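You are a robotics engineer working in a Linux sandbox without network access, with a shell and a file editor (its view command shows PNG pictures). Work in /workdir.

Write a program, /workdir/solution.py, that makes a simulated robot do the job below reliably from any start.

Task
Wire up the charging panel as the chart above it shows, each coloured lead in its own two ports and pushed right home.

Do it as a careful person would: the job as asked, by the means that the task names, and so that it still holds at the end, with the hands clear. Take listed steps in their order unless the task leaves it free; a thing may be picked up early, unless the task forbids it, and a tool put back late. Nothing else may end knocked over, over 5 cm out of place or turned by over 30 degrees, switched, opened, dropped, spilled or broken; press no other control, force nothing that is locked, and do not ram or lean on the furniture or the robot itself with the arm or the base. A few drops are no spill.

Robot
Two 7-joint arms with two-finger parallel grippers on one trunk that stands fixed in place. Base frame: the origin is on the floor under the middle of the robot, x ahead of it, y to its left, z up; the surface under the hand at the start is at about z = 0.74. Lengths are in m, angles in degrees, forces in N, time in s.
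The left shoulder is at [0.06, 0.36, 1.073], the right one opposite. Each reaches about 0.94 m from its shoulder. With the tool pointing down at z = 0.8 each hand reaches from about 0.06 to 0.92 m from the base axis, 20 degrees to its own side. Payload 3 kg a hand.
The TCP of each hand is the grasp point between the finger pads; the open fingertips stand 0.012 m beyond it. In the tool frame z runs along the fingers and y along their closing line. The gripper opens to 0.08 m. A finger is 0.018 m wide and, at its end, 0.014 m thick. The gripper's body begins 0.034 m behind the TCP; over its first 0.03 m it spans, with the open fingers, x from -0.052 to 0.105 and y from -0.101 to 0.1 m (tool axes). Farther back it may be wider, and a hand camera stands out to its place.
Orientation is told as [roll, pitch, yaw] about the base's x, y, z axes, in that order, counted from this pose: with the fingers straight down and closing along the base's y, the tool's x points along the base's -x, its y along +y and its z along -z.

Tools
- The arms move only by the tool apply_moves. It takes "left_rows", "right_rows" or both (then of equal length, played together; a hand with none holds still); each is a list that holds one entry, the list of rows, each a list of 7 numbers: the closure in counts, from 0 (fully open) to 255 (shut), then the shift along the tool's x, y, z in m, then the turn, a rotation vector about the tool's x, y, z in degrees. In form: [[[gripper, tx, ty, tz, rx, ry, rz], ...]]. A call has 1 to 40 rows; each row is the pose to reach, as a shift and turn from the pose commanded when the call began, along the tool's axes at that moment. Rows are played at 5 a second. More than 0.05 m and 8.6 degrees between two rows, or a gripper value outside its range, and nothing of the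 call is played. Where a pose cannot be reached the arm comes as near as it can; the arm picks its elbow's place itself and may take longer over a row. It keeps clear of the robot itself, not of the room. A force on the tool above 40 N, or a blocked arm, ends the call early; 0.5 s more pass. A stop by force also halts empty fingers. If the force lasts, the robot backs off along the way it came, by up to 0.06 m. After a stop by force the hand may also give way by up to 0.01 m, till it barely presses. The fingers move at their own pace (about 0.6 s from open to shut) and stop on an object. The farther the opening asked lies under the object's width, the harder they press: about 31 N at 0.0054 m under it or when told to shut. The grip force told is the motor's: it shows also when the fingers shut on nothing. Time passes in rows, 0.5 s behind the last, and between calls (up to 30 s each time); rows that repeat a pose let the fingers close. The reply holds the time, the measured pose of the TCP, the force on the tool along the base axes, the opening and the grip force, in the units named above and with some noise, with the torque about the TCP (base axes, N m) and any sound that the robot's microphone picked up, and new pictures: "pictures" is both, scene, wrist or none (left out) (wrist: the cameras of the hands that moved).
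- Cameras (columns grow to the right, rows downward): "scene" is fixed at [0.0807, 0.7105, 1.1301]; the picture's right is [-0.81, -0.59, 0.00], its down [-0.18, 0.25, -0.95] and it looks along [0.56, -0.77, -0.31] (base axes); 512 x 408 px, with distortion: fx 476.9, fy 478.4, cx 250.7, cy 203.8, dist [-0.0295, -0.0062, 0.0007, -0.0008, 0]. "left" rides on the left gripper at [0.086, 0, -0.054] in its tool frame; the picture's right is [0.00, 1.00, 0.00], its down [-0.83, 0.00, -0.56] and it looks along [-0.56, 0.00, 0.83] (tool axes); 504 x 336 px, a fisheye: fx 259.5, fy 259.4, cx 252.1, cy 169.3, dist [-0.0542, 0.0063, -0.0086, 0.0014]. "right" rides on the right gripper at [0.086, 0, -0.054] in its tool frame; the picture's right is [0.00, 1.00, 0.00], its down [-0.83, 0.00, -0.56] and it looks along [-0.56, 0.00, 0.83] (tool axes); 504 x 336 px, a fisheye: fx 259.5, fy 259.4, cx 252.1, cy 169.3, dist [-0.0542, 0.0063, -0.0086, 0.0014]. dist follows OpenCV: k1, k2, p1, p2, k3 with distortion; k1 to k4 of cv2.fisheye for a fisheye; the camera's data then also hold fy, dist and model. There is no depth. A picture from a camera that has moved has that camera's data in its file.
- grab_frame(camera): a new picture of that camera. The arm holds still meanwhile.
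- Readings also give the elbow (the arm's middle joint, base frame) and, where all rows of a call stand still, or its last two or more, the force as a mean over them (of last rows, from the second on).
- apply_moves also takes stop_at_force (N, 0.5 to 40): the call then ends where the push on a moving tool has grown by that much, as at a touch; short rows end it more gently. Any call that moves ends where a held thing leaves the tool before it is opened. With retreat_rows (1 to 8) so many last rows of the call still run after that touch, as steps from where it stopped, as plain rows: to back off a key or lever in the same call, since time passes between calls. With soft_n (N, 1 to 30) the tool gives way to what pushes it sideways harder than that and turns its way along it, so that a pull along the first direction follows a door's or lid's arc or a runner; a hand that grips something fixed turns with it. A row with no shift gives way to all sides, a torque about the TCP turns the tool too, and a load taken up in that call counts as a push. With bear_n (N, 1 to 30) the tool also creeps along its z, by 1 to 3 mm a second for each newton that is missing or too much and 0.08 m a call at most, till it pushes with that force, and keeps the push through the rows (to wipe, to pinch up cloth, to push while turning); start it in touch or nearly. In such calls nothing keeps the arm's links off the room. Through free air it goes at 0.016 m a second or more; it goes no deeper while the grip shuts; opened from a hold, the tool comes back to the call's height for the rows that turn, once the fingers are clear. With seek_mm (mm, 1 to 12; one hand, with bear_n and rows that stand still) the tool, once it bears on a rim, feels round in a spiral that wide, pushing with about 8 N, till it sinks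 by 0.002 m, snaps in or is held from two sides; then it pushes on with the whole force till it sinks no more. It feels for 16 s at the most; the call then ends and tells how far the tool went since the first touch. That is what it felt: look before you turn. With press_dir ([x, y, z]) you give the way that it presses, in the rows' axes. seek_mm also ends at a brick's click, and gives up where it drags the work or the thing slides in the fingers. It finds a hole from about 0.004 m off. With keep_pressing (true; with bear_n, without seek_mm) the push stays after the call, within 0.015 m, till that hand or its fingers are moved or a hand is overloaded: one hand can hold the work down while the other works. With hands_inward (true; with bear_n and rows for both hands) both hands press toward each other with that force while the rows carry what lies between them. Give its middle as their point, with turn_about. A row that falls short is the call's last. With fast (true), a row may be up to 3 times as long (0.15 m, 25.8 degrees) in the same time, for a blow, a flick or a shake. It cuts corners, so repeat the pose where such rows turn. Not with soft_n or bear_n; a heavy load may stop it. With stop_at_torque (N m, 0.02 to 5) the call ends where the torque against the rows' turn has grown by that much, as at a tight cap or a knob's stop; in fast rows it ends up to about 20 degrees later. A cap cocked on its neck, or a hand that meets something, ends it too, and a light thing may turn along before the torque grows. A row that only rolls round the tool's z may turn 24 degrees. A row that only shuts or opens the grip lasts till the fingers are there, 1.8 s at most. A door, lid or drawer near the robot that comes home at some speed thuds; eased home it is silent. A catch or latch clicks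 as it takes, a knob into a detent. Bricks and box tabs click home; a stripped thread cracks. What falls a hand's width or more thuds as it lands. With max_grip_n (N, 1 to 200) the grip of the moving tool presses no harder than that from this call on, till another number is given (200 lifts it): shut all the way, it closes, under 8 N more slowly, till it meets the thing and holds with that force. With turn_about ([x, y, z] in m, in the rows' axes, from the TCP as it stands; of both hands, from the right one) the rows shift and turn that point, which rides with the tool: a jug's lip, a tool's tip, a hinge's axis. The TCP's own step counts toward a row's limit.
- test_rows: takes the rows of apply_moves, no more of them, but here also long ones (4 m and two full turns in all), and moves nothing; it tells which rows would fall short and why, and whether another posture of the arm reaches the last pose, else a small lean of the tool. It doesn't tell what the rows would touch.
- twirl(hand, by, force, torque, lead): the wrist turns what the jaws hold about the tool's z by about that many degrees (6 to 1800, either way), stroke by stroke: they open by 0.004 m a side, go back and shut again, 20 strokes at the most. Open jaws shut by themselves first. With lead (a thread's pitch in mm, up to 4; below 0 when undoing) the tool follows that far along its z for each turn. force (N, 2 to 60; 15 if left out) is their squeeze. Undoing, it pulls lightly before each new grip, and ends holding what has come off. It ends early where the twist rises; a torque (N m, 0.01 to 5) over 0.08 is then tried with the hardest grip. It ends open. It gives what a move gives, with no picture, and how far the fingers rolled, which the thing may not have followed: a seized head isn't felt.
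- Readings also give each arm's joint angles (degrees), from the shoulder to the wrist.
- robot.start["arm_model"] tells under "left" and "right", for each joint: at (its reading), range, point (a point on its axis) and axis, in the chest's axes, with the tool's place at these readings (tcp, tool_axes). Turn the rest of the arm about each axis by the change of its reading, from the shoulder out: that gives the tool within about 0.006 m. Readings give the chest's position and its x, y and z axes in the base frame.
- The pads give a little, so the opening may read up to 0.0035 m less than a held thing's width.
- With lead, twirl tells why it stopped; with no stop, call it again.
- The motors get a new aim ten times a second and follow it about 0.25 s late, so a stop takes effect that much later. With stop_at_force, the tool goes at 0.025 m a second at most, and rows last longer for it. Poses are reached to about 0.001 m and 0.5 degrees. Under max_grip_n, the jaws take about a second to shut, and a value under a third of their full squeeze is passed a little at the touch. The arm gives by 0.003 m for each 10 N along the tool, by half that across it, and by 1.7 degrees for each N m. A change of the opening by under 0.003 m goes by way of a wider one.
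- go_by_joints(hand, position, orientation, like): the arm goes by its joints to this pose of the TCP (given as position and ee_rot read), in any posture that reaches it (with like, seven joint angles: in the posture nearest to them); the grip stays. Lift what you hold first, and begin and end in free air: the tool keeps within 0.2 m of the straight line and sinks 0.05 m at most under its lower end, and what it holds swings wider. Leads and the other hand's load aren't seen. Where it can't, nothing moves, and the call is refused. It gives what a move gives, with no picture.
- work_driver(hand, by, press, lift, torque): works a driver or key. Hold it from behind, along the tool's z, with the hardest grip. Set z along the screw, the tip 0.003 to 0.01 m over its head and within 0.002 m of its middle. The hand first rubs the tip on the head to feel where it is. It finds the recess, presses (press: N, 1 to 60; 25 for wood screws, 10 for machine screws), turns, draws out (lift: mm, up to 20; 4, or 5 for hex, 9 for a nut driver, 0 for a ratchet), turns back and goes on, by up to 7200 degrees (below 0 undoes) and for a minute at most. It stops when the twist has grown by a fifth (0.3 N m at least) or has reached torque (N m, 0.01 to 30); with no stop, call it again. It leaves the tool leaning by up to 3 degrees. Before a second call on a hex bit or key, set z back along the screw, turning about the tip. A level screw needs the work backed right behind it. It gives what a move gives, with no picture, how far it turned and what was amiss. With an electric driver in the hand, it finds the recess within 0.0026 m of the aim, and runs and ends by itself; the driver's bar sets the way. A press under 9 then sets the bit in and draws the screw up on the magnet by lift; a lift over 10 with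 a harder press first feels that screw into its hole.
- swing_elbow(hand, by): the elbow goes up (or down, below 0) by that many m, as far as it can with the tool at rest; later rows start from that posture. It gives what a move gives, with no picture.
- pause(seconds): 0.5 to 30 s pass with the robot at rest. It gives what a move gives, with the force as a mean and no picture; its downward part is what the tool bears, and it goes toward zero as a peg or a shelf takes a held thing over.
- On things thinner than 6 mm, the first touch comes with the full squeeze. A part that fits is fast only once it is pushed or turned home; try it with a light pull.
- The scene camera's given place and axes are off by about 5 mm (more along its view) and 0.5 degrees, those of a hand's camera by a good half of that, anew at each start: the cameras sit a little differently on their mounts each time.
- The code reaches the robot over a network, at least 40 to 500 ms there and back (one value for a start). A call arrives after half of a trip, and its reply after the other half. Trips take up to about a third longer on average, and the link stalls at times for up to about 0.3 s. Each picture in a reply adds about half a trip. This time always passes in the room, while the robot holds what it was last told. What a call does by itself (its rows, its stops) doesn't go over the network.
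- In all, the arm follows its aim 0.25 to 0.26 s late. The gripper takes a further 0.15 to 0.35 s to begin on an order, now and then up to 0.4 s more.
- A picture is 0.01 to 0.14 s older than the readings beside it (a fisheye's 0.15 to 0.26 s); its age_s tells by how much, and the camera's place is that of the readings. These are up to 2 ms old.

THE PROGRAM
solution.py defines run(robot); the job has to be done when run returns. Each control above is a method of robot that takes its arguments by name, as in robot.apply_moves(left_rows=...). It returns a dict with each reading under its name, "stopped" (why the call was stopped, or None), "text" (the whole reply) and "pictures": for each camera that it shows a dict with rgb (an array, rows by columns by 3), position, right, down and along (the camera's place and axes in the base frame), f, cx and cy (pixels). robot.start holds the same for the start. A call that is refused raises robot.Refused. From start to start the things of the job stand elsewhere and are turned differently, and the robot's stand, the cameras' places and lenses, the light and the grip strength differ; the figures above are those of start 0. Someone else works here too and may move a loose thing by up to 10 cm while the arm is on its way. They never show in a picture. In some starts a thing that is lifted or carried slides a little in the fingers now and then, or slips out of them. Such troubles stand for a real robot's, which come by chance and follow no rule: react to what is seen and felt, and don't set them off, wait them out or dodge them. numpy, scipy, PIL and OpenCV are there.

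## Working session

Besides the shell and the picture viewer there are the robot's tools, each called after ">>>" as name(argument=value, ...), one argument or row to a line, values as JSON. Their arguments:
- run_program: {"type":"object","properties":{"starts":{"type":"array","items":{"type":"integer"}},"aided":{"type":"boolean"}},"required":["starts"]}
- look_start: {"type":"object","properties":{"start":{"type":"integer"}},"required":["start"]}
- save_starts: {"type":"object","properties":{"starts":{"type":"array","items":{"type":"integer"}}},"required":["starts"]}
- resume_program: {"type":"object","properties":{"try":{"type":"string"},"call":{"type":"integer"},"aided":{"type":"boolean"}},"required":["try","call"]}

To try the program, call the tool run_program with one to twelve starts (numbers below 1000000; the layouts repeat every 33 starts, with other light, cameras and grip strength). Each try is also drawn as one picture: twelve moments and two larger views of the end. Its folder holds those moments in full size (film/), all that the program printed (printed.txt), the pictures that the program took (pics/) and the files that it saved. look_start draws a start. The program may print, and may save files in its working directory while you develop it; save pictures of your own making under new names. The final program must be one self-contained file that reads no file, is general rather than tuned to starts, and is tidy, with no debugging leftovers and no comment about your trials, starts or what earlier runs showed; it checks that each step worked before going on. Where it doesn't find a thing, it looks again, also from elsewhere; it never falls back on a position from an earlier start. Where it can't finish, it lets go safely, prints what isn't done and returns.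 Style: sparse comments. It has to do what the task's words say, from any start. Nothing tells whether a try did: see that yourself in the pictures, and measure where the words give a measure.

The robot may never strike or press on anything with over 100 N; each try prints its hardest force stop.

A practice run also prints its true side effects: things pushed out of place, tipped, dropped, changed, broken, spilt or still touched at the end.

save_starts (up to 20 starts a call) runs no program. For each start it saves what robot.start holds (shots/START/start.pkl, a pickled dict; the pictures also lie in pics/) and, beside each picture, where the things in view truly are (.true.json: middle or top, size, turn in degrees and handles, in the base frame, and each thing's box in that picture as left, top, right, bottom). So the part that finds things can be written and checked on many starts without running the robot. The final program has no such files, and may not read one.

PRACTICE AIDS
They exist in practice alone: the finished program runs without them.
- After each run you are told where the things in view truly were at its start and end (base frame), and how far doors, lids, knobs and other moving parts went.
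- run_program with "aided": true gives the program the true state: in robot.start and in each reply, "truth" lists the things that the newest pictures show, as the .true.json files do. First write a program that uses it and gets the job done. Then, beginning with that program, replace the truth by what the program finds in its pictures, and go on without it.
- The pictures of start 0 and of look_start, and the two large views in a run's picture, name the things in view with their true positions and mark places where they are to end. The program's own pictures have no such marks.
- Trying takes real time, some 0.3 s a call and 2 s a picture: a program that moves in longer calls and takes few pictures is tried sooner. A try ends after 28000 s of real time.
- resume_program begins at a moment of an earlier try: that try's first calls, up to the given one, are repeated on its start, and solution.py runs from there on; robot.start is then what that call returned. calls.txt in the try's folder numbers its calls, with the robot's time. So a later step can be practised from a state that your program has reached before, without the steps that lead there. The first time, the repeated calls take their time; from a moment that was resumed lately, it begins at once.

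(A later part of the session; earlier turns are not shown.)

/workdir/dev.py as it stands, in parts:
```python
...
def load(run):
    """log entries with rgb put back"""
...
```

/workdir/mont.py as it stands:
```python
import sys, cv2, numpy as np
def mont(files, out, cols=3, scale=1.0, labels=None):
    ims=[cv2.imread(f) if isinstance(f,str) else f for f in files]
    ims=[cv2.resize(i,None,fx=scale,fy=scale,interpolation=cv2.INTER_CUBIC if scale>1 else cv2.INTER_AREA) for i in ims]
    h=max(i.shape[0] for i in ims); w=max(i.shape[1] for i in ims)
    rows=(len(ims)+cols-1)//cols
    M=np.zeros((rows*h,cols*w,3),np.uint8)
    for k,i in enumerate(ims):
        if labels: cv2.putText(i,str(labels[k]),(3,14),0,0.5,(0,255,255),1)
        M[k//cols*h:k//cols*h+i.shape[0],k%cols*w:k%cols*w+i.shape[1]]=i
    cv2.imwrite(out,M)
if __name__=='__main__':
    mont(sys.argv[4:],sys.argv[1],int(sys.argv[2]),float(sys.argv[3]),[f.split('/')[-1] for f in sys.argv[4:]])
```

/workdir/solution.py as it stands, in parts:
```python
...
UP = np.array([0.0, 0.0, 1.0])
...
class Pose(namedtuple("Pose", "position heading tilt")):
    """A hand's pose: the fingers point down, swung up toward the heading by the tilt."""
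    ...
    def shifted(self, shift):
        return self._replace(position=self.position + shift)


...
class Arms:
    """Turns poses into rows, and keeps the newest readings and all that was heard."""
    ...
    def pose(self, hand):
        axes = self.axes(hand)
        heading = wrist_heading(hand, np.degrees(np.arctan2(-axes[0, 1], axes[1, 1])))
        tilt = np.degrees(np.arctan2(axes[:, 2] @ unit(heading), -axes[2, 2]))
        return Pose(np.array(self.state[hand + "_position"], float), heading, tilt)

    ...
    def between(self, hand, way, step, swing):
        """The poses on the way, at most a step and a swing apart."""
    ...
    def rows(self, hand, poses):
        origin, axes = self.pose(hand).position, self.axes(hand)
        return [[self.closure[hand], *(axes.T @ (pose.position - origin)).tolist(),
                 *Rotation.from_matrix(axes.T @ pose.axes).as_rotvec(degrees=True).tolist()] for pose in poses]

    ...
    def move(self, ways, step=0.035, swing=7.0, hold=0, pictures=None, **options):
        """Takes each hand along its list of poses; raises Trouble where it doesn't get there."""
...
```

>>> run_program(
  starts=[0,1,2,4,6,7,8,9,11,12],
  aided=true,
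)

```text
start 0: the program ran to its end; ended at 523 s after 234 calls; force stops 0; side effects: none; picture: runs/010_start0/film.png
truly, at the start (base frame, m): red patch lead middle [0.574, 0.032, 0.743]; red banana plug middle [0.681, 0.039, 0.747], turned 69.0 degrees; red banana plug middle [0.659, -0.044, 0.747], turned 70.0 degrees; yellow patch lead middle [0.514, 0.363, 0.743]; yellow banana plug middle [0.68, 0.36, 0.747], turned 61.0 degrees; yellow banana plug middle [0.605, 0.224, 0.747], turned 61.0 degrees; blue patch lead middle [0.544, 0.119, 0.745]; blue banana plug middle [0.644, 0.163, 0.747], turned 90.0 degrees; blue banana plug middle [0.65, 0.074, 0.747], turned 86.0 degrees; black patch lead middle [0.49, -0.218, 0.743]; black banana plug middle [0.605, -0.098, 0.747], turned 108.0 degrees; black banana plug middle [0.653, -0.246, 0.747], turned 108.0 degrees; wire guard middle [0.61, 0.54, 0.783], turned 90.0 degrees; swivel hook middle [0.505, 0.545, 0.767], turned -90.0 degrees; wet cell middle [0.55, -0.402, 0.792], turned -94.0 degrees; wet cell middle [0.655, -0.402, 0.792], turned -88.0 degrees
truly, at the end (base frame, m): red patch lead middle [0.641, 0.25, 0.778]; red banana plug middle [0.743, 0.304, 0.786], turned 90.0 degrees; red banana plug middle [0.743, 0.195, 0.786], turned 90.0 degrees; yellow patch lead middle [0.63, 0.184, 0.76]; yellow banana plug middle [0.743, 0.362, 0.786], turned 90.0 degrees; yellow banana plug middle [0.743, 0.007, 0.786], turned 90.0 degrees; blue patch lead middle [0.642, -0.105, 0.776]; blue banana plug middle [0.743, -0.051, 0.786], turned 90.0 degrees; blue banana plug middle [0.743, -0.158, 0.786], turned 90.0 degrees; black patch lead middle [0.629, -0.04, 0.76]; black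 banana plug middle [0.743, 0.137, 0.786], turned 90.0 degrees; black banana plug middle [0.743, -0.216, 0.786], turned 90.0 degrees; wet cell middle [0.55, -0.487, 0.792], turned -87.0 degrees; wet cell middle [0.55, -0.402, 0.792], turned -94.0 degrees; swivel hook middle [0.505, 0.545, 0.767], turned -90.0 degrees; bulb middle [0.51, 0.65, 0.773], turned 90.0 degrees
All four leads are in their ports and pushed home.

start 1: the program ran to its end; ended at 20 s after 6 calls; force stops 0; side effects: none; picture: runs/010_start1/film.png
truly, at the start (base frame, m): red patch lead middle [0.588, -0.021, 0.743]; red banana plug middle [0.7, -0.027, 0.747], turned 67.0 degrees; red banana plug middle [0.664, -0.099, 0.747], turned 65.0 degrees; yellow patch lead middle [0.564, 0.206, 0.743]; yellow banana plug middle [0.682, 0.323, 0.747], turned 107.0 degrees; yellow banana plug middle [0.727, 0.174, 0.747], turned 107.0 degrees; blue patch lead middle [0.648, 0.056, 0.743]; blue banana plug middle [0.749, 0.099, 0.747], turned 90.0 degrees; blue banana plug middle [0.752, 0.019, 0.747], turned 94.0 degrees; black patch lead middle [0.58, -0.183, 0.743]; black banana plug middle [0.732, -0.118, 0.747], turned 85.0 degrees; black banana plug middle [0.718, -0.273, 0.747], turned 85.0 degrees; wet cell middle [0.6, -0.452, 0.792], turned -94.0 degrees; wet cell middle [0.705, -0.452, 0.792], turned -88.0 degrees
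truly, at the end (base frame, m): red patch lead middle [0.588, -0.021, 0.743]; red banana plug middle [0.7, -0.027, 0.747], turned 67.0 degrees; red banana plug middle [0.664, -0.099, 0.747], turned 65.0 degrees; yellow patch lead middle [0.564, 0.206, 0.743]; yellow banana plug middle [0.682, 0.323, 0.747], turned 107.0 degrees; yellow banana plug middle [0.727, 0.174, 0.747], turned 107.0 degrees; blue patch lead middle [0.648, 0.056, 0.743]; blue banana plug middle [0.749, 0.099, 0.747], turned 90.0 degrees; blue banana plug middle [0.752, 0.019, 0.747], turned 94.0 degrees; black patch lead middle [0.58, -0.183, 0.743]; black banana plug middle [0.732, -0.118, 0.747], turned 85.0 degrees; black banana plug middle [0.718, -0.273, 0.747], turned 85.0 degrees; wet cell middle [0.6, -0.537, 0.792], turned -87.0 degrees; wet cell middle [0.6, -0.452, 0.792], turned -94.0 degrees; bulb middle [0.56, 0.6, 0.773], turned 90.0 degrees; swivel hook middle [0.555, 0.495, 0.767], turned -90.0 degrees
Not done: red, blue, yellow, black lead(s); a hand fell short of its goal.

start 2: the program ran to its end; ended at 595 s after 278 calls; force stops 1, the hardest at 40 N; side effects: none; picture: runs/010_start2/film.png
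truly, at the start (base frame, m): red patch lead middle [0.549, -0.064, 0.743]; red banana plug middle [0.645, -0.01, 0.747], turned 98.0 degrees; red banana plug middle [0.656, -0.089, 0.747], turned 98.0 degrees; yellow patch lead middle [0.485, 0.181, 0.743]; yellow banana plug middle [0.64, 0.242, 0.747], turned 83.0 degrees; yellow banana plug middle [0.621, 0.087, 0.748], turned 83.0 degrees; blue patch lead middle [0.589, 0.097, 0.743]; blue banana plug middle [0.696, 0.126, 0.747], turned 84.0 degrees; blue banana plug middle [0.687, 0.046, 0.747], turned 84.0 degrees; black patch lead middle [0.498, -0.207, 0.743]; black banana plug middle [0.577, -0.061, 0.748], turned 124.0 degrees; black banana plug middle [0.663, -0.191, 0.747], turned 123.0 degrees; wire guard middle [0.61, 0.49, 0.783], turned 90.0 degrees; swivel hook middle [0.505, 0.495, 0.767], turned -90.0 degrees; wet cell middle [0.655, -0.452, 0.792], turned -88.0 degrees; wet cell middle [0.55, -0.452, 0.792], turned -94.0 degrees
truly, at the end (base frame, m): red patch lead middle [0.641, 0.2, 0.777]; red banana plug middle [0.743, 0.254, 0.786], turned 90.0 degrees; red banana plug middle [0.743, 0.145, 0.786], turned 90.0 degrees; yellow patch lead middle [0.63, 0.134, 0.759]; yellow banana plug middle [0.743, 0.312, 0.786], turned 90.0 degrees; yellow banana plug middle [0.743, -0.043, 0.786], turned 90.0 degrees; blue patch lead middle [0.642, -0.156, 0.774]; blue banana plug middle [0.743, -0.101, 0.786], turned 90.0 degrees; blue banana plug middle [0.743, -0.208, 0.786], turned 90.0 degrees; black patch lead middle [0.631, -0.088, 0.76]; black banana plug middle [0.743, 0.087, 0.786], turned 91.0 degrees; black banana plug middle [0.743, -0.266, 0.786], turned 90.0 degrees; wet cell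 middle [0.55, -0.537, 0.792], turned -87.0 degrees; wet cell middle [0.55, -0.452, 0.792], turned -94.0 degrees; bulb middle [0.51, 0.6, 0.773], turned 90.0 degrees; swivel hook middle [0.505, 0.495, 0.767], turned -90.0 degrees
All four leads are in their ports and pushed home.

start 4: the program ran to its end; ended at 620 s after 254 calls; force stops 0; side effects: none; picture: runs/010_start4/film.png
truly, at the start (base frame, m): red patch lead middle [0.635, -0.104, 0.743]; red banana plug middle [0.733, -0.053, 0.747], turned 97.0 degrees; red banana plug middle [0.742, -0.132, 0.747], turned 97.0 degrees; yellow patch lead middle [0.585, 0.188, 0.743]; yellow banana plug middle [0.731, 0.265, 0.747], turned 90.0 degrees; yellow banana plug middle [0.73, 0.109, 0.747], turned 90.0 degrees; blue patch lead middle [0.642, 0.042, 0.743]; blue banana plug middle [0.748, 0.073, 0.747], turned 85.0 degrees; blue banana plug middle [0.741, -0.007, 0.747], turned 85.0 degrees; black patch lead middle [0.525, -0.281, 0.743]; black banana plug middle [0.664, -0.19, 0.747], turned 95.0 degrees; black banana plug middle [0.677, -0.345, 0.747], turned 95.0 degrees; swivel hook middle [0.555, 0.445, 0.767], turned -90.0 degrees; wire guard middle [0.66, 0.44, 0.783], turned 90.0 degrees; wet cell middle [0.6, -0.503, 0.792], turned -94.0 degrees
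truly, at the end (base frame, m): red patch lead middle [0.692, 0.15, 0.776]; red banana plug middle [0.793, 0.203, 0.786], turned 90.0 degrees; red banana plug middle [0.793, 0.095, 0.786], turned 90.0 degrees; yellow patch lead middle [0.68, 0.085, 0.76]; yellow banana plug middle [0.793, 0.261, 0.786], turned 90.0 degrees; yellow banana plug middle [0.793, -0.093, 0.786], turned 89.0 degrees; blue patch lead middle [0.691, -0.205, 0.779]; blue banana plug middle [0.793, -0.151, 0.786], turned 90.0 degrees; blue banana plug middle [0.793, -0.258, 0.786], turned 90.0 degrees; black patch lead middle [0.679, -0.14, 0.76]; black banana plug middle [0.793, 0.037, 0.786], turned 90.0 degrees; black banana plug middle [0.793, -0.316, 0.786], turned 90.0 degrees; bulb middle [0.56, 0.55, 0.773], turned 90.0 degrees; wet cell middle [0.6, -0.503, 0.792], turned -94.0 degrees; wet cell middle [0.6, -0.587, 0.792], turned -87.0 degrees; swivel hook middle [0.555, 0.445, 0.767], turned -90.0 degrees
All four leads are in their ports and pushed home.

start 6: the program ran to its end; ended at 577 s after 234 calls; force stops 0; side effects: none; picture: runs/010_start6/film.png
truly, at the start (base frame, m): red patch lead middle [0.475, -0.08, 0.744]; red banana plug middle [0.584, -0.066, 0.748], turned 77.0 degrees; red banana plug middle [0.565, -0.144, 0.747], turned 76.0 degrees; yellow patch lead middle [0.533, 0.18, 0.743]; yellow banana plug middle [0.697, 0.206, 0.747], turned 71.0 degrees; yellow banana plug middle [0.646, 0.059, 0.747], turned 71.0 degrees; blue patch lead middle [0.563, -0.036, 0.743]; blue banana plug middle [0.672, -0.018, 0.747], turned 78.0 degrees; blue banana plug middle [0.655, -0.096, 0.747], turned 78.0 degrees; black patch lead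 middle [0.449, -0.225, 0.743]; black banana plug middle [0.614, -0.208, 0.747], turned 68.0 degrees; black banana plug middle [0.555, -0.352, 0.747], turned 68.0 degrees; swivel hook middle [0.505, 0.345, 0.767], turned -90.0 degrees; wet cell middle [0.55, -0.603, 0.792], turned -94.0 degrees; wet cell middle [0.655, -0.602, 0.792], turned -88.0 degrees; wire guard middle [0.61, 0.34, 0.783], turned 90.0 degrees
truly, at the end (base frame, m): red patch lead middle [0.642, 0.049, 0.776]; red banana plug middle [0.743, 0.103, 0.786], turned 90.0 degrees; red banana plug middle [0.743, -0.006, 0.786], turned 90.0 degrees; yellow patch lead middle [0.629, -0.015, 0.76]; yellow banana plug middle [0.743, 0.161, 0.786], turned 90.0 degrees; yellow banana plug middle [0.743, -0.193, 0.786], turned 89.0 degrees; blue patch lead middle [0.641, -0.305, 0.778]; blue banana plug middle [0.743, -0.251, 0.786], turned 90.0 degrees; blue banana plug middle [0.743, -0.358, 0.786], turned 90.0 degrees; black patch lead middle [0.629, -0.24, 0.759]; black banana plug middle [0.743, -0.063, 0.786], turned 90.0 degrees; black banana plug middle [0.743, -0.416, 0.786], turned 90.0 degrees; bulb middle [0.51, 0.45, 0.773], turned 90.0 degrees; wet cell middle [0.55, -0.603, 0.792], turned -94.0 degrees; wet cell middle [0.55, -0.687, 0.792], turned -87.0 degrees; swivel hook middle [0.505, 0.345, 0.767], turned -90.0 degrees
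All four leads are in their ports and pushed home.

start 7: the program ran to its end; ended at 182 s after 89 calls; force stops 0; side effects: none; picture: runs/010_start7/film.png
truly, at the start (base frame, m): red patch lead middle [0.574, -0.039, 0.743]; red banana plug middle [0.656, 0.035, 0.747], turned 111.0 degrees; red banana plug middle [0.684, -0.04, 0.747], turned 111.0 degrees; yellow patch lead middle [0.456, 0.147, 0.743]; yellow banana plug middle [0.579, 0.259, 0.747], turned 104.0 degrees; yellow banana plug middle [0.617, 0.107, 0.748], turned 104.0 degrees; blue patch lead middle [0.599, 0.116, 0.743]; blue banana plug middle [0.701, 0.157, 0.747], turned 90.0 degrees; blue banana plug middle [0.702, 0.077, 0.747], turned 90.0 degrees; black patch lead middle [0.495, -0.097, 0.744]; black banana plug middle [0.658, -0.118, 0.748], turned 54.0 degrees; black banana plug middle [0.569, -0.247, 0.747], turned 54.0 degrees; wet cell middle [0.55, -0.403, 0.792], turned -94.0 degrees
truly, at the end (base frame, m): red patch lead middle [0.574, -0.039, 0.743]; red banana plug middle [0.656, 0.035, 0.748], turned 111.0 degrees; red banana plug middle [0.684, -0.04, 0.748], turned 111.0 degrees; yellow patch lead middle [0.552, 0.259, 0.752]; yellow banana plug middle [0.74, 0.362, 0.786], turned 90.0 degrees; yellow banana plug middle [0.617, 0.087, 0.748], turned 70.0 degrees; blue patch lead middle [0.599, 0.116, 0.743]; blue banana plug middle [0.701, 0.157, 0.748], turned 90.0 degrees; blue banana plug middle [0.702, 0.077, 0.748], turned 90.0 degrees; black patch lead middle [0.43, -0.07, 0.743]; black banana plug middle [0.549, 0.032, 0.748], turned 84.0 degrees; black banana plug middle [0.566, -0.244, 0.748], turned 43.0 degrees; wire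 guard middle [0.61, 0.54, 0.783], turned 90.0 degrees; lamp globe middle [0.675, 0.625, 0.774], turned 90.0 degrees; wet cell middle [0.655, -0.402, 0.792], turned -88.0 degrees; wet cell middle [0.76, -0.402, 0.792], turned 94.0 degrees
Not done: red, blue, yellow, black lead(s); too many steps failed.

start 8: the program ran to its end; ended at 562 s after 218 calls; force stops 0; side effects: none; picture: runs/010_start8/film.png
truly, at the start (base frame, m): red patch lead middle [0.572, -0.028, 0.744]; red banana plug middle [0.681, -0.006, 0.747], turned 80.0 degrees; red banana plug middle [0.667, -0.085, 0.747], turned 80.0 degrees; yellow patch lead middle [0.568, 0.281, 0.743]; yellow banana plug middle [0.727, 0.328, 0.747], turned 78.0 degrees; yellow banana plug middle [0.695, 0.176, 0.747], turned 78.0 degrees; blue patch lead middle [0.586, 0.092, 0.743]; blue banana plug middle [0.691, 0.127, 0.747], turned 87.0 degrees; blue banana plug middle [0.687, 0.047, 0.747], turned 87.0 degrees; black patch lead middle [0.592, -0.119, 0.743]; black banana plug middle [0.751, -0.072, 0.747], turned 78.0 degrees; black banana plug middle [0.719, -0.225, 0.747], turned 78.0 degrees; wet cell middle [0.6, -0.453, 0.792], turned -94.0 degrees; wet cell middle [0.705, -0.452, 0.792], turned -88.0 degrees; wet cell middle [0.6, -0.537, 0.792], turned -87.0 degrees; swivel hook middle [0.555, 0.495, 0.767], turned -90.0 degrees
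truly, at the end (base frame, m): red patch lead middle [0.691, 0.199, 0.781]; red banana plug middle [0.793, 0.253, 0.786], turned 90.0 degrees; red banana plug middle [0.793, 0.145, 0.786], turned 90.0 degrees; yellow patch lead middle [0.68, 0.134, 0.759]; yellow banana plug middle [0.793, 0.311, 0.786], turned 90.0 degrees; yellow banana plug middle [0.793, -0.044, 0.786], turned 90.0 degrees; blue patch lead middle [0.692, -0.156, 0.776]; blue banana plug middle [0.793, -0.102, 0.786], turned 90.0 degrees; blue banana plug middle [0.793, -0.208, 0.786], turned 90.0 degrees; black patch lead middle [0.679, -0.09, 0.76]; black banana plug middle [0.793, 0.086, 0.786], turned 90.0 degrees; black banana plug middle [0.793, -0.266, 0.786], turned 90.0 degrees; wet cell middle [0.6, -0.537, 0.792], turned -87.0 degrees; wet cell middle [0.6, -0.453, 0.792], turned -94.0 degrees; bulb middle [0.56, 0.6, 0.773], turned 90.0 degrees; swivel hook middle [0.555, 0.495, 0.767], turned -90.0 degrees
All four leads are in their ports and pushed home.

start 9: the program ran to its end; ended at 1002 s after 408 calls; force stops 2, the hardest at 50 N; side effects: none; picture: runs/010_start9/film.png
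truly, at the start (base frame, m): red patch lead middle [0.579, -0.173, 0.743]; red banana plug middle [0.689, -0.159, 0.747], turned 76.0 degrees; red banana plug middle [0.669, -0.237, 0.747], turned 76.0 degrees; yellow patch lead middle [0.576, 0.04, 0.744]; yellow banana plug middle [0.692, 0.157, 0.747], turned 108.0 degrees; yellow banana plug middle [0.74, 0.008, 0.747], turned 106.0 degrees; blue patch lead middle [0.622, -0.06, 0.744]; blue banana plug middle [0.729, -0.035, 0.748], turned 81.0 degrees; blue banana plug middle [0.719, -0.115, 0.747], turned 83.0 degrees; black patch lead middle [0.488, -0.278, 0.743]; black banana plug middle [0.653, -0.289, 0.747], turned 58.0 degrees; black banana plug middle [0.57, -0.421, 0.747], turned 58.0 degrees; swivel hook middle [0.555, 0.345, 0.767], turned -90.0 degrees; wire guard middle [0.66, 0.34, 0.783], turned 90.0 degrees; wet cell middle [0.6, -0.603, 0.792], turned -94.0 degrees; bulb middle [0.56, 0.45, 0.773], turned 90.0 degrees
truly, at the end (base frame, m): red patch lead middle [0.719, 0.167, 0.778]; red banana plug middle [0.791, 0.103, 0.786], turned 90.0 degrees; red banana plug middle [0.688, 0.12, 0.748], turned 50.0 degrees; yellow patch lead middle [0.701, -0.007, 0.789]; yellow banana plug middle [0.793, 0.161, 0.786], turned 90.0 degrees; yellow banana plug middle [0.793, -0.193, 0.786], turned 89.0 degrees; blue patch lead middle [0.692, -0.306, 0.775]; blue banana plug middle [0.793, -0.252, 0.786], turned 90.0 degrees; blue banana plug middle [0.793, -0.358, 0.786], turned 90.0 degrees; black patch lead middle [0.679, -0.242, 0.759]; black banana plug middle [0.793, -0.064, 0.786], turned 90.0 degrees; black banana plug middle [0.793, -0.417, 0.786], turned 90.0 degrees; bulb middle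 [0.56, 0.45, 0.773], turned 90.0 degrees; wet cell middle [0.6, -0.603, 0.792], turned -94.0 degrees; swivel hook middle [0.555, 0.345, 0.767], turned -90.0 degrees; wet cell middle [0.6, -0.687, 0.792], turned -87.0 degrees
Not done: red lead(s); too many steps failed.

start 11: the program ran to its end; ended at 549 s after 243 calls; force stops 0; side effects: none; picture: runs/010_start11/film.png
truly, at the start (base frame, m): red patch lead middle [0.541, 0.052, 0.743]; red banana plug middle [0.647, 0.085, 0.747], turned 86.0 degrees; red banana plug middle [0.641, 0.005, 0.747], turned 86.0 degrees; yellow patch lead middle [0.585, 0.279, 0.743]; yellow banana plug middle [0.733, 0.354, 0.747], turned 89.0 degrees; yellow banana plug middle [0.729, 0.198, 0.747], turned 89.0 degrees; blue patch lead middle [0.635, 0.105, 0.743]; blue banana plug middle [0.743, 0.126, 0.747], turned 80.0 degrees; blue banana plug middle [0.729, 0.047, 0.747], turned 80.0 degrees; black patch lead middle [0.513, -0.104, 0.743]; black banana plug middle [0.673, -0.063, 0.747], turned 76.0 degrees; black banana plug middle [0.636, -0.214, 0.747], turned 76.0 degrees; wet cell middle [0.6, -0.453, 0.792], turned -94.0 degrees; swivel hook middle [0.555, 0.495, 0.767], turned -90.0 degrees; wire guard middle [0.66, 0.49, 0.783], turned 90.0 degrees
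truly, at the end (base frame, m): red patch lead middle [0.692, 0.199, 0.777]; red banana plug middle [0.793, 0.253, 0.786], turned 90.0 degrees; red banana plug middle [0.793, 0.145, 0.786], turned 90.0 degrees; yellow patch lead middle [0.68, 0.134, 0.76]; yellow banana plug middle [0.793, 0.311, 0.786], turned 90.0 degrees; yellow banana plug middle [0.793, -0.044, 0.786], turned 90.0 degrees; blue patch lead middle [0.691, -0.155, 0.777]; blue banana plug middle [0.793, -0.101, 0.786], turned 89.0 degrees; blue banana plug middle [0.793, -0.208, 0.786], turned 90.0 degrees; black patch lead middle [0.679, -0.091, 0.759]; black banana plug middle [0.793, 0.086, 0.786], turned 90.0 degrees; black banana plug middle [0.793, -0.266, 0.786], turned 90.0 degrees; wet cell middle [0.6, -0.537, 0.792], turned -87.0 degrees; wet cell middle [0.6, -0.453, 0.792], turned -94.0 degrees; bulb middle [0.56, 0.6, 0.773], turned 90.0 degrees; swivel hook middle [0.555, 0.495, 0.767], turned -90.0 degrees
All four leads are in their ports and pushed home.

start 12: the program ran to its end; ended at 513 s after 235 calls; force stops 0; side effects: none; picture: runs/010_start12/film.png
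truly, at the start (base frame, m): red patch lead middle [0.532, -0.002, 0.743]; red banana plug middle [0.643, -0.014, 0.747], turned 64.0 degrees; red banana plug middle [0.604, -0.084, 0.747], turned 61.0 degrees; yellow patch lead middle [0.509, 0.318, 0.743]; yellow banana plug middle [0.673, 0.296, 0.747], turned 54.0 degrees; yellow banana plug middle [0.582, 0.169, 0.747], turned 54.0 degrees; blue patch lead middle [0.57, 0.084, 0.743]; blue banana plug middle [0.675, 0.114, 0.747], turned 85.0 degrees; blue banana plug middle [0.67, 0.034, 0.747], turned 83.0 degrees; black patch lead middle [0.469, -0.266, 0.743]; black banana plug middle [0.587, -0.149, 0.747], turned 107.0 degrees; black banana plug middle [0.631, -0.299, 0.747], turned 107.0 degrees; wet cell middle [0.55, -0.452, 0.792], turned -94.0 degrees; wet cell middle [0.655, -0.452, 0.792], turned -88.0 degrees; wet cell middle [0.76, -0.452, 0.792], turned 94.0 degrees; wet cell middle [0.55, -0.537, 0.792], turned -87.0 degrees
truly, at the end (base frame, m): red patch lead middle [0.642, 0.2, 0.776]; red banana plug middle [0.743, 0.254, 0.786], turned 90.0 degrees; red banana plug middle [0.743, 0.145, 0.786], turned 90.0 degrees; yellow patch lead middle [0.63, 0.134, 0.76]; yellow banana plug middle [0.743, 0.312, 0.786], turned 90.0 degrees; yellow banana plug middle [0.743, -0.043, 0.786], turned 90.0 degrees; blue patch lead middle [0.642, -0.155, 0.775]; blue banana plug middle [0.743, -0.101, 0.786], turned 90.0 degrees; blue banana plug middle [0.743, -0.208, 0.786], turned 90.0 degrees; black patch lead middle [0.629, -0.091, 0.759]; black banana plug middle [0.743, 0.087, 0.786], turned 91.0 degrees; black banana plug middle [0.743, -0.266, 0.786], turned 90.0 degrees; wet cell middle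 [0.55, -0.537, 0.792], turned -87.0 degrees; wet cell middle [0.55, -0.452, 0.792], turned -94.0 degrees; bulb middle [0.51, 0.6, 0.773], turned 90.0 degrees; swivel hook middle [0.505, 0.495, 0.767], turned -90.0 degrees
All four leads are in their ports and pushed home.
```

```bash
cd /workdir && python3 t_log.py 010_start1 010_start7 010_start9 010_start2 | sed 's/ <row 5 ([a-z]* hand): it sank[^>]*>//g' | cut -c1-200
```

```text
010_start1 20s Not done: red, blue, yellow, black lead(s); a hand fell short of its goal. 
010_start7 182s Not done: red, blue, yellow, black lead(s); too many steps failed. 
 #0 c10 t28 cable black r [ 0.18 -0.12]->[ 0.32 -0.04] h0.13
 #1 c26 t67 plug yellow left 0 fit1.00(2.5 0.1 -1.1 -0) [no 1.1] [no 1.1] !! a hand fell short of its goal !! a hand fell short of its goal !! a hand fell short of its goal !! a hand fell short of its
010_start9 1002s Not done: red lead(s); too many steps failed. 
 #0 c10 t27 cable black r [ 0.19 -0.13]->[0.31 0.05] h0.07
 #1 c27 t62 cable black r [0.31 0.04]->[0.35 0.08] h0.07
 #2 c44 t98 cable black r [0.35 0.07]->[0.31 0.05] h0.07
 #3 c60 t135 cable blue r [0.23 0.07]->[ 0.25 -0.21] h0.22
 #4 c76 t175 plug blue right 6 fit1.00(3.0 1.0 -3.0 2) [snap -2.5]
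 #5 c94 t218 plug blue right 5 fit0.88(0.8 1.0 -2.7 1) [snap -1.1]
 #6 c113 t259 cable yellow r [0.1  0.04]->[ 0.26 -0.13] h0.08
 #7 c130 t295 cable yellow l [ 0.23 -0.04]->[ 0.47 -0.1 ] h0.19 !! the yellow cable is no longer there
 #8 c140 t319 cable yellow l [ 0.24 -0.04]->[ 0.48 -0.1 ] h0.20 !! the yellow cable is no longer there
 #9 c149 t343 cable yellow r [0.26 0.03]->[0.3 0.1] h0.02
 #10 c165 t378 cable red r [0.33 0.03]->[0.25 0.15] h0.21
 #11 c182 t420 cable red l [0.21 0.18]->[0.28 0.27] h0.14
 #12 c198 t458 cable red l [0.32 0.24]->[0.25 0.18] h0.21
 #13 c214 t499 plug red left 1 fit0.88(2.5 1.0 -2.4 0) [no 2.2] [snap -2.7] !! a hand fell short of its goal
 #14 c235 t543 plug black right 7 fit1.00(1.7 -0.4 -2.9 -1) [no 1.1] [snap -1.4] !! a hand fell short of its goal
 #15 c257 t604 cable black l [0.31 0.03]->[0.26 0.01] h0.07
 #16 c273 t642 plug black right 3 fit1.00(1.8 0.8 -3.2 1) [snap -3.5]
 #17 c292 t694 cable red l [0.19 0.21]->[0.31 0.31] h0.16 <row 12 (left hand): the force on the tool > !! stopped in row 12 (left hand): the force on the tool passed its limit at 45 N (the reading
 #18 c307 t730 plug yellow left 0 fit0.94(2.3 0.8 -3.0 -1) [no 0.6] [no -0.4] !! a hand fell short of its goal
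 #19 c328 t792 again 0 left [no 3.3] !! a hand fell short of its goal <row 3 (left hand): the force on the tool p>
 #20 c341 t820 again 0 left [snap -0.6] !! a hand fell short of its goal
 #21 c356 t848 cable yellow r [0.26 0.13]->[0.25 0.04] h0.07
 #22 c372 t886 plug yellow right 4 fit0.98(1.2 0.3 -2.2 -1) [snap -2.1] !! there is no way to take hold of the red lead !! there is no way to take hold of the red lead !! there is no way to take hold 
010_start2 595s All four leads are in their ports and pushed home. 
 #0 c9 t25 plug black right 7 fit0.92(0.7 -0.4 -3.6 -1) [snap -0.2]
 #1 c27 t62 cable blue r [0.21 0.1 ]->[ 0.25 -0.21] h0.21
 #2 c43 t101 plug blue right 6 fit0.92(1.7 0.5 -4.3 0) [snap -1.0]
 #3 c62 t137 cable blue r [ 0.16 -0.16]->[ 0.25 -0.22] h0.07
 #4 c78 t168 plug blue right 5 fit0.77(8.2 0.5 -7.2 -1) !! the blue plug is not where it was
 #5 c88 t190 plug blue right 5 fit0.81(8.0 0.8 -6.8 1) !! the blue plug is not where it was
 #6 c100 t212 cable blue r [ 0.24 -0.22]->[ 0.13 -0.17] h0.07
 #7 c116 t248 plug blue right 5 fit0.92(2.5 0.3 -4.7 -1) [snap -2.5]
 #8 c135 t285 cable black r [ 0.25 -0.14]->[ 0.3  -0.02] h0.12
 #9 c151 t316 plug yellow left 0 fit1.00(2.6 -0.8 -5.4 -0) [snap -3.1]
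 #10 c169 t352 cable red l [ 0.26 -0.09]->[0.25 0.18] h0.22 !! a hand fell short of its goal
 #11 c174 t368 cable red l [ 0.26 -0.09]->[0.25 0.18] h0.21
 #12 c190 t408 plug red left 1 fit1.00(2.5 -0.3 -5.1 -0) [snap -3.3]
 #13 c208 t446 plug red left 2 fit0.98(1.2 -0.7 -3.9 1) [snap -0.3]
 #14 c227 t484 cable black l [ 0.26 -0.01]->[ 0.3  -0.01] h0.07 <row 6 (left hand): the force on the tool p>
 #15 c243 t516 plug yellow left 4 fit1.00(1.8 -0.9 -4.6 -0) [snap -1.9]
 #16 c261 t556 plug black left 3 fit1.00(0.6 0.1 -4.2 -0) [snap -0.8]
```

```bash
cd /workdir && cat > t_calls.py <<'EOF'
from dev import *
import re
def calls(run,a,b,n=230):
    L=[e for e in pickle.load(open(glob.glob(f'runs/{run}')[0]+'/log.pkl','rb')) if e[0]!='note']
    for i in range(a,min(b+1,len(L))):
        name,kw,r=L[i]
        hs=[h for h in ('left','right') if h+'_rows' in kw] or ['left','right']
        o={k:(np.round(v,2).tolist() if k=='press_dir' else v) for k,v in kw.items() if 'rows' not in k and k!='press_dir'}
        s=f'c{i} {name[:4]} {o} '
        if name=='apply_moves':
            for h in hs: s+=f"{h[0]} n{len(kw[h+'_rows'][0])} g{kw[h+'_rows'][0][-1][0]:.0f} p{np.round(r[h+'_position'],3).tolist()} r{np.round(r[h+'_ee_rot']).astype(int).tolist()} F{np.round(r[h+'_wrist_force']).astype(int).tolist()} w{1e3*r[h+'_width']:.1f} "
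        t=[l for l in r.get('text','').split('\n') if l and not re.match(r'(time_s|left_|right_|chest|pict)',l)]
        print(s,'|',' '.join(t)[:n])
if __name__=='__main__': calls(sys.argv[1],int(sys.argv[2]),int(sys.argv[3]),int(sys.argv[4]) if len(sys.argv)>4 else 230)
EOF
python3 t_calls.py 010_start1 1 6 400; echo; python3 t_calls.py 010_start7 36 48 400
```

```text
c1 appl {'pictures': 'wrist'} l n8 g0 p[0.521, 0.22, 1.02] r[0, -35, 0] F[0, 0, 0] w80.0 r n8 g0 p[0.52, -0.222, 1.02] r[0, -35, 0] F[1, 0, 0] w80.3  | left joints allow a turn about the tool's z of: [280.0, -150.0] right joints allow a turn about the tool's z of: [150.0, -280.0]
c2 appl {'pictures': 'wrist'} l n8 g0 p[0.649, 0.21, 0.951] r[0, 0, 0] F[0, 0, 0] w80.0 r n8 g0 p[0.65, -0.168, 0.95] r[0, 0, 0] F[0, 0, 0] w80.3  | left joints allow a turn about the tool's z of: [260.0, -100.0] right joints allow a turn about the tool's z of: [100.0, -260.0]
c3 appl {'pictures': 'wrist'} l n7 g0 p[0.674, 0.211, 0.88] r[0, -22, 22] F[0, -1, 0] w80.0 r n7 g0 p[0.67, -0.169, 0.88] r[0, -22, 22] F[0, 1, 1] w80.3  | left joints allow a turn about the tool's z of: [290.0, -120.0] right joints allow a turn about the tool's z of: [170.0, -250.0]
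c4 appl {'pictures': 'wrist'} l n9 g0 p[0.67, 0.211, 0.879] r[0, -22, -22] F[1, 0, 0] w80.0 r n9 g0 p[0.672, -0.169, 0.877] r[0, -22, -22] F[0, 0, 0] w80.3  | left joints allow a turn about the tool's z of: [250.0, -170.0] right joints allow a turn about the tool's z of: [110.0, -290.0]
c5 appl {'pictures': 'wrist'} l n11 g0 p[0.638, 0.196, 1.152] r[0, -35, 0] F[-1, 0, 0] w80.0 r n11 g0 p[0.641, -0.148, 1.161] r[0, -35, 0] F[0, 0, 0] w80.3  | left joints allow a turn about the tool's z of: [240.0, -140.0] right joints allow a turn about the tool's z of: [80.0, -250.0]
c6 appl {} l n10 g0 p[0.454, 0.497, 1.062] r[0, 0, 0] F[1, 0, -1] w80.0 r n10 g0 p[0.451, -0.502, 1.059] r[0, 0, 0] F[0, 0, 0] w80.3  | left joints allow a turn about the tool's z of: [240.0, -180.0] right joints allow a turn about the tool's z of: [140.0, -240.0]

c36 appl {} l n2 g255 p[0.693, 0.361, 0.794] r[0, -28, 0] F[0, -1, 0] w14.0  | left joints allow a turn about the tool's z of: [320.0, -10.0]
c37 appl {'bear_n': 16, 'seek_mm': 5} l n5 g255 p[0.721, 0.362, 0.792] r[-2, -28, 0] F[-7, -5, -3] w14.0  | left hand out of reach, approached as far as the arm can: row 5 (row 5: joint 6, 7 at its end (1 is at the shoulder); short by 0.0 m and 0.0 degrees) left joints allow a turn about the tool's z of: [340.0, 0.0] the left tool went since the first touch: [0.0029, 0.0005, -0.001]
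c38 appl {'bear_n': 26} l n5 g255 p[0.721, 0.362, 0.792] r[-2, -28, 0] F[-7, -5, -2] w14.0  | left hand out of reach, approached as far as the arm can: row 1 (row 1: joint 6, 7 at its end (1 is at the shoulder); short by 0.0 m and 0.0 degrees) left joints allow a turn about the tool's z of: [340.0, 0.0]
c39 appl {} l n3 g169 p[0.721, 0.362, 0.793] r[-2, -28, 0] F[0, 0, -1] w27.2  | left joints allow a turn about the tool's z of: [330.0, 0.0]
c40 appl {} l n3 g169 p[0.722, 0.363, 0.797] r[-1, -28, 0] F[0, 0, 0] w27.2  | left hand out of reach, approached as far as the arm can: row 1 (row 1: joint 6, 7 at its end (1 is at the shoulder); short by 0.009 m and 1.0 degrees) left joints allow a turn about the tool's z of: [330.0, 0.0]
c41 appl {} l n3 g169 p[0.722, 0.363, 0.797] r[-1, -28, 0] F[1, 1, 1] w27.2  | left joints allow a turn about the tool's z of: [330.0, 0.0]
c42 appl {} l n3 g169 p[0.72, 0.364, 0.816] r[0, -29, 0] F[0, 0, 1] w27.2  | left hand out of reach, approached as far as the arm can: row 3 (row 3: joint 6, 7 at its end (1 is at the shoulder); short by 0.011 m and 1.0 degrees) left joints allow a turn about the tool's z of: [340.0, 0.0]
c43 appl {'pictures': 'wrist'} l n15 g0 p[0.718, 0.363, 0.817] r[0, -29, -1] F[-1, -1, 1] w80.0 r n15 g0 p[0.469, -0.47, 1.054] r[0, 1, 0] F[0, 0, 0] w79.9  | left hand out of reach, approached as far as the arm can: row 1 (row 1: joint 6, 7 at its end (1 is at the shoulder); short by 0.031 m and 6.0 degrees) left joints allow a turn about the tool's z of: [340.0, 0.0] right joints allow a turn about the tool's z of: [140.0, -240.0]
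c44 appl {} l n3 g169 p[0.718, 0.363, 0.817] r[0, -29, -1] F[0, -1, 0] w26.5  | left joints allow a turn about the tool's z of: [340.0, 0.0]
c45 appl {} l n3 g169 p[0.716, 0.364, 0.837] r[0, -29, -1] F[-1, 0, 0] w26.5  | left hand out of reach, approached as far as the arm can: row 3 (row 3: joint 6, 7 at its end (1 is at the shoulder); short by 0.011 m and 1.0 degrees) left joints allow a turn about the tool's z of: [340.0, 0.0]
c46 appl {'pictures': 'wrist'} l n14 g0 p[0.714, 0.362, 0.839] r[0, -29, -1] F[1, 1, -1] w79.9 r n14 g0 p[0.486, -0.442, 1.049] r[0, 1, 0] F[0, 0, 0] w79.9  | left hand out of reach, approached as far as the arm can: row 1 (row 1: joint 6, 7 at its end (1 is at the shoulder); short by 0.03 m and 6.0 degrees) left joints allow a turn about the tool's z of: [340.0, 0.0] right joints allow a turn about the tool's z of: [130.0, -240.0]
c47 appl {} l n3 g169 p[0.714, 0.362, 0.839] r[0, -29, -1] F[0, 0, -1] w27.1  | left joints allow a turn about the tool's z of: [340.0, 0.0]
c48 appl {} l n3 g169 p[0.712, 0.363, 0.857] r[0, -30, -1] F[0, -1, -1] w27.1  | left hand out of reach, approached as far as the arm can: row 3 (row 3: joint 6, 7 at its end (1 is at the shoulder); short by 0.011 m and 1.0 degrees) left joints allow a turn about the tool's z of: [340.0, 0.0]
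```

```bash
cd /workdir && cat > /tmp/t2.py <<'EOF'
import sys; sys.path.insert(0,'/workdir')
from dev import *
def LL(run): return [e for e in pickle.load(open(glob.glob(f'/workdir/runs/{run}')[0]+'/log.pkl','rb')) if e[0]!='note']
L=LL('010_start7'); m=L[0][2]['arm_model']
print(m['left'].keys())
for h in ('left','right'):
    print(h,[ (j['range']) for j in m[h]['joints']])
print(m['left'])
for i in (0,1,2,3,4,5,6,7,8,24,25,26,28,29,30,32,34,35,36,37):
    r=L[i][2]
    if 'left_joint angles' in r: print(i,np.round(r['left_position'],2),np.round(r['left_ee_rot']),np.round(r['left_joint angles']),np.round(r['left_elbow'],2))
EOF
python3 /tmp/t2.py
```

```text
dict_keys(['at', 'range', 'point', 'axis', 'slides', 'tcp', 'tool_axes'])Traceback (most recent call last):
  File "/tmp/t2.py", line 7, in <module>
    print(h,[ (j['range']) for j in m[h]['joints']])
                                    ~~~~^^^^^^^^^^
KeyError: 'joints'
```

```bash
cd /workdir && sed -i "s/    print(h,\[ (j\['range'\]) for j in m\[h\]\['joints'\]\])/    print(h,m[h]['range'])/" /tmp/t2.py && python3 /tmp/t2.py
```

```text
dict_keys(['at', 'range', 'point', 'axis', 'slides', 'tcp', 'tool_axes'])
left [[-164.0, 164.0], [-99.0, 99.0], [-164.0, 164.0], [6.0, 174.0], [-164.0, 164.0], [-33.0, 179.0], [-209.0, 119.0]]
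right [[-164.0, 164.0], [-99.0, 99.0], [-164.0, 164.0], [6.0, 174.0], [-164.0, 164.0], [-33.0, 179.0], [-209.0, 119.0]]
{'at': [8.68, -20.27, 7.61, 131.47, 2.82, 68.65, 14.79], 'range': [[-164.0, 164.0], [-99.0, 99.0], [-164.0, 164.0], [6.0, 174.0], [-164.0, 164.0], [-33.0, 179.0], [-209.0, 119.0]], 'point': [[0.06, 0.36, 0.0], [0.06, 0.36, 0.0], [-0.0482, 0.3765, 0.2964], [0.026, 0.3541, 0.3248], [0.3997, 0.2513, 0.2617], [0.3997, 0.2513, 0.2617], [0.4848, 0.2288, 0.1548]], 'axis': [[0.0, 0.0, -1.0], [0.1509, 0.9886, 0.0], [0.3424, -0.0523, -0.9381], [0.2723, 0.9611, 0.0459], [-0.9006, 0.2378, 0.364], [0.2553, 0.9669, 0.0], [-0.0001, 0.0001, 1.0]], 'slides': [False, False, False, False, False, False, False], 'tcp': [0.4848, 0.2288, 0.0548], 'tool_axes': [[-1.0, -0.0001, -0.0001], [-0.0001, 1.0, -0.0001], [0.0001, -0.0001, -1.0]]}
0 [0.48 0.23 1.13] [0. 0. 0.] [  9. -20.   8. 132.   3.  69.  15.] [0.03 0.36 1.4 ]
1 [0.52 0.22 1.02] [  0. -35.  -0.] [-10. -18.  26. 157. -22.   6.  38.] [0.04 0.32 1.4 ]
2 [0.6  0.26 0.95] [-0. -0.  0.] [ -2.  10.  12. 126.  -3.  44.  12.] [0.19 0.35 1.37]
3 [0.62 0.26 0.88] [ -0. -22.  22.] [ 15.  17.  -7. 133. -39.  14.  67.] [0.23 0.32 1.35]
4 [0.62 0.26 0.88] [  0. -22. -22.] [-23.  20.  28. 136. -25.   5.   4.] [0.24 0.4  1.34]
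5 [0.59 0.24 1.16] [  0. -35.  -0.] [-33. -25.  44. 137.  20.  28.  -1.] [0.02 0.27 1.38]
6 [0.68 0.26 0.99] [0. 8. 0.] [-32.  32.  49.  98. -23.  70.  23.] [0.28 0.42 1.31]
7 [0.56 0.26 0.99] [-0. 36. -0.] [-35.  29.  51. 102. -11.  94.  22.] [0.26 0.42 1.32]
8 [0.45 0.5  1.06] [ 0.  0. -0.] [-55. -27.  33. 143.  16.  61. -33.] [0.05 0.27 1.38]
24 [0.56 0.26 0.99] [-0. 36. -0.] [-35.  30.  51. 101. -11.  95.  22.] [0.26 0.42 1.32]
25 [0.45 0.5  1.06] [ 0.  0. -0.] [-55. -27.  33. 143.  16.  61. -33.] [0.05 0.27 1.38]
28 [0.56 0.25 0.86] [ -0. -28.  14.] [-118.  -22.  139.  149.   20.   -9.   19.] [0.19 0.23 1.34]
29 [0.56 0.25 0.8 ] [ -0. -28.  14.] [-132.  -30.  153.  146.   16.  -16.   24.] [0.24 0.22 1.31]
30 [0.56 0.25 0.78] [  0. -28.  14.] [-134.  -35.  152.  144.    6.  -19.   34.] [0.26 0.21 1.29]
32 [0.56 0.25 0.76] [  0. -28.  14.] [-135.  -39.  154.  143.    6.  -21.   35.] [0.27 0.2  1.27]
34 [0.66 0.36 0.82] [  0. -28.  -0.] [-154.  -44.  139.  112.  -92.  -27.  100.] [0.32 0.29 1.26]
35 [0.69 0.36 0.79] [  0. -28.  -0.] [-155.  -51.  139.  103.  -93.  -28.  106.] [0.34 0.29 1.22]
36 [0.69 0.36 0.79] [ -0. -28.  -0.] [-155.  -52.  139.  102.  -94.  -29.  108.] [0.35 0.29 1.22]
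37 [0.72 0.36 0.79] [ -2. -28.   0.] [-157.  -58.  137.   89. -100.  -34.  119.] [0.36 0.29 1.19]
```

```bash
cd /workdir && cat > t_joints.py <<'EOF'
from dev import *
R=np.array([[-164,164],[-99,99],[-164,164],[6,174],[-164,164],[-33,179],[-209,119]])
def acts(run):
    L=pickle.load(open(run+'/log.pkl','rb')); cur=None; out=[]
    for e in L:
        if e[0]=='note':
            if e[1][0]=='act': cur=[e[1],[]]; out.append(cur)
            elif e[1][0]=='survey': cur=None
        elif cur and e[0]=='apply_moves':
            h=[x for x in cur[0] if isinstance(x,str) and x in('left','right')][0]
            cur[1].append((np.array(e[2][h+'_joint angles']),e[2][h+'_position'],e[2][h+'_ee_rot'],'out of reach' in e[2]['text'],h))
    return out
if __name__=='__main__':
  for a in sys.argv[2:]:
    for run in sorted(glob.glob('runs/'+a)):
        for act,J in acts(run):
            if not J: continue
            Q=np.array([j[0] for j in J]); m=np.minimum(Q-R[:,0],R[:,1]-Q)
            if m.min()<float(sys.argv[1]) or any(j[3] for j in J):
                g=min(J,key=lambda j:j[1][2]); k=m.min(1).argmin()
                print(run[5:],act[1],J[0][4][0],'grasp',np.round(g[1][:2],2),int(g[2][2]),g[0].astype(int),'worst',np.round(J[k][1][:2],2),Q[k].astype(int),'SHORT'*any(j[3] for j in J))
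EOF
python3 t_joints.py 14 '009*' '010*'
```

```text
009_start10 plug r grasp [ 0.61 -0.29] -3 [ 26  39 -19 136 -11 -21  30] worst [ 0.61 -0.29] [ 27  39 -20 136 -11 -21  29] 
009_start10 plug l grasp [0.63 0.35] 24 [-129  -51  144  118  102    5  -47] worst [0.62 0.35] [-143  -36  158  125   79   -6  -36] 
009_start3 plug r grasp [ 0.59 -0.02] -55 [ 62  48 -26 105 -14  34 110] worst [ 0.59 -0.02] [ 52  42 -15 105 -28  39 118] 
009_start3 plug r grasp [ 0.47 -0.32] -10 [-150  -28  162  161    7  -32   20] worst [ 0.46 -0.32] [-150  -27  163  162    9  -33   19] SHORT
009_start3 plug r grasp [ 0.46 -0.32] -11 [-89 -57 124 146 137  27 -71] worst [ 0.46 -0.32] [-49 -32  75 162  78  13 -34] 
009_start3 plug r grasp [ 0.59 -0.14] 29 [-91 -66 121 123 120  41 -80] worst [0.77 0.04] [-110  -88  112   65   74   43    8] 
009_start5 cable l grasp [0.54 0.14] 86 [ 31  32  -5 128   8  19 104] worst [ 0.55 -0.1 ] [ 75  36 -38  95  25  57 118] 
010_start11 plug r grasp [ 0.62 -0.21] -14 [  5  37   5 118 -99  14 119] worst [ 0.62 -0.21] [  5  37   5 118 -99  14 119] 
010_start11 plug l grasp [ 0.66 -0.06] 12 [-114  -59  148   93    6   17   57] worst [0.77 0.09] [-143  -53  162   91    4   12   25] 
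010_start11 plug l grasp [0.67 0.34] 17 [-158  -43  164  125   14  -12   14] worst [0.67 0.34] [-158  -42  164  125   16  -11   12] SHORT
010_start12 cable l grasp [0.49 0.02] 56 [ 28  33   7 126 -12  20 102] worst [0.48 0.02] [  6  27  29 127 -26  30 113] 
010_start12 plug r grasp [ 0.61 -0.29] -22 [ 46  46 -44 129 -52 -15  95] worst [ 0.61 -0.3 ] [ 44  42 -44 127 -66 -12 106] 
010_start12 plug l grasp [0.56 0.  ] 46 [ 69  47 -30 110 -11  29 104] worst [0.55 0.  ] [ 62  37 -23 112 -25  34 110] 
010_start2 plug r grasp [ 0.66 -0.15] 1 [ 134  -84 -110  113 -123   60   79] worst [ 0.72 -0.1 ] [ 145  -85 -106   98 -114   63   73] 
010_start2 plug l grasp [0.62 0.24] -6 [ 40  47 -38 125 -53 -26  69] worst [0.62 0.24] [ 40  47 -38 125 -53 -26  69] 
010_start2 plug l grasp [0.63 0.24] -2 [ -12   41   17  115 -111   10  105] worst [0.63 0.24] [  -9   40   14  115 -111    8  106] 
010_start2 plug l grasp [0.47 0.03] 54 [ 91  47 -43 125   9  27 102] worst [0.47 0.03] [ 80  24 -35 128 -21  39 119] 
010_start4 plug r grasp [ 0.59 -0.03] -54 [ 67  49 -32 106  -6  33 105] worst [ 0.58 -0.03] [ 51  31 -14 110 -30  44 115] 
010_start6 cable l grasp [ 0.42 -0.07] 73 [ 67  36 -15 121  23  24 106] worst [ 0.42 -0.07] [ 71  13 -21 124   6  43 118] 
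010_start6 plug r grasp [ 0.53 -0.34] -22 [ 26  35 -12 147  23 -26  16] worst [ 0.54 -0.34] [ 24  34 -12 148  22 -26  16] 
010_start6 plug r grasp [ 0.63 -0.34] 4 [ -3  39   6 133   6 -20 -10] worst [ 0.63 -0.34] [ -4  38   6 133   6 -20 -11] 
010_start6 plug l grasp [0.51 0.17] -17 [ -36   44   46  134 -129   25  103] worst [0.51 0.17] [ -17   26   30  135 -128   10  116] 
010_start7 plug l grasp [0.56 0.25] 14 [-135  -39  154  142    6  -20   35] worst [0.72 0.36] [-156  -58  137   89 -100  -34  119] SHORT
010_start8 cable l grasp [ 0.52 -0.02] 77 [ 52  39 -12 114  16  27 104] worst [ 0.52 -0.02] [ 32  16   7 117  -2  46 118] 
010_start8 plug r grasp [0.5  0.04] -75 [ 90  60 -47 100  23  53 112] worst [0.5  0.04] [ 90  35 -48 102   2  66 118] 
010_start9 cable r grasp [ 0.57 -0.06] -89 [ 46  40 -14 114  20  28 106] worst [ 0.57 -0.06] [ 36  16  -5 117   2  46 118] 
010_start9 cable r grasp [ 0.55 -0.1 ] -85 [ 48  36 -17 122  25  24  95] worst [ 0.5  -0.03] [ 65  12 -29 126   8  43 116] 
010_start9 plug r grasp [ 0.55 -0.4 ] -46 [ 47  46 -52 140 -48 -14 107] worst [ 0.55 -0.4 ] [ 45  40 -52 138 -65  -9 119] 
010_start9 plug r grasp [ 0.57 -0.11] -42 [ 63  42 -32 122 -22  15 102] worst [ 0.57 -0.11] [ 54  32 -25 124 -38  23 110] 
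```

```bash
cd /workdir && cp solution.py v/sol_010.py && cat > exp/e_post.py <<'EOF'

def note(*a): pass
def run(robot):
    A=Arms(robot); h='left'
    def show(t,r=None):
        if r: A.state.update(r)
        print(t,np.round(A.state[h+'_position'],3),np.round(A.state[h+'_ee_rot']),np.round(A.state[h+'_joint angles']),np.round(A.state[h+'_elbow'],2),A.state['time_s'])
    show('start')
    p=A.pose(h)
    if p.position[0]<0.6:
        way=[Pose(np.array([0.56,0.25,0.755]),14,28),Pose(np.array([0.56,0.25,0.818]),14,28),Pose(np.array([0.66,0.362,0.818]),0,28),Pose(np.array([0.692,0.362,0.794]),0,28),Pose(np.array([0.722,0.362,0.794]),0,28)]
        for extra in (0,0.015,0.03):
          w=way[:-1]+[way[-1].shifted(np.array([extra,0,0]))]
          for st,sw in ((0.15,40),(0.02,6)):
            print(extra,st,robot.test_rows(left_rows=[A.rows(h,A.between(h,w,st,sw))])['text'][:300])
        for by in (0.1,-0.1,-0.1):
            show(f'swing {by}',robot.swing_elbow(hand=h,by=by))
            print(robot.test_rows(left_rows=[A.rows(h,A.between(h,w,0.02,6))])['text'][:300])
    else:
        A.closure[h]=169
        for by in (0.15,):
            r=robot.swing_elbow(hand=h,by=by); show(f'swing {by}',r); print(r['text'][-300:])
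        try: A.move({h:[A.pose(h).shifted(0.15*UP)]}); 
        except Trouble as t: print(t)
        show('up')
        try: A.move({h:[Pose(np.array([0.56,0.4,1.0]),0,0)]}); 
        except Trouble as t: print(t)
        show('back')
        try:
            r=robot.go_by_joints(hand=h,position=[0.58,0.62,1.0],orientation=[0,0,0],like=[-25,12,0,120,0,50,-25]); show('gbj',r); print(r['text'][-300:])
        except robot.Refused as e: print('refused',e)
EOF
cat src/[a-d]*.py exp/e_post.py > solution.py
```

```text
(no output)
```

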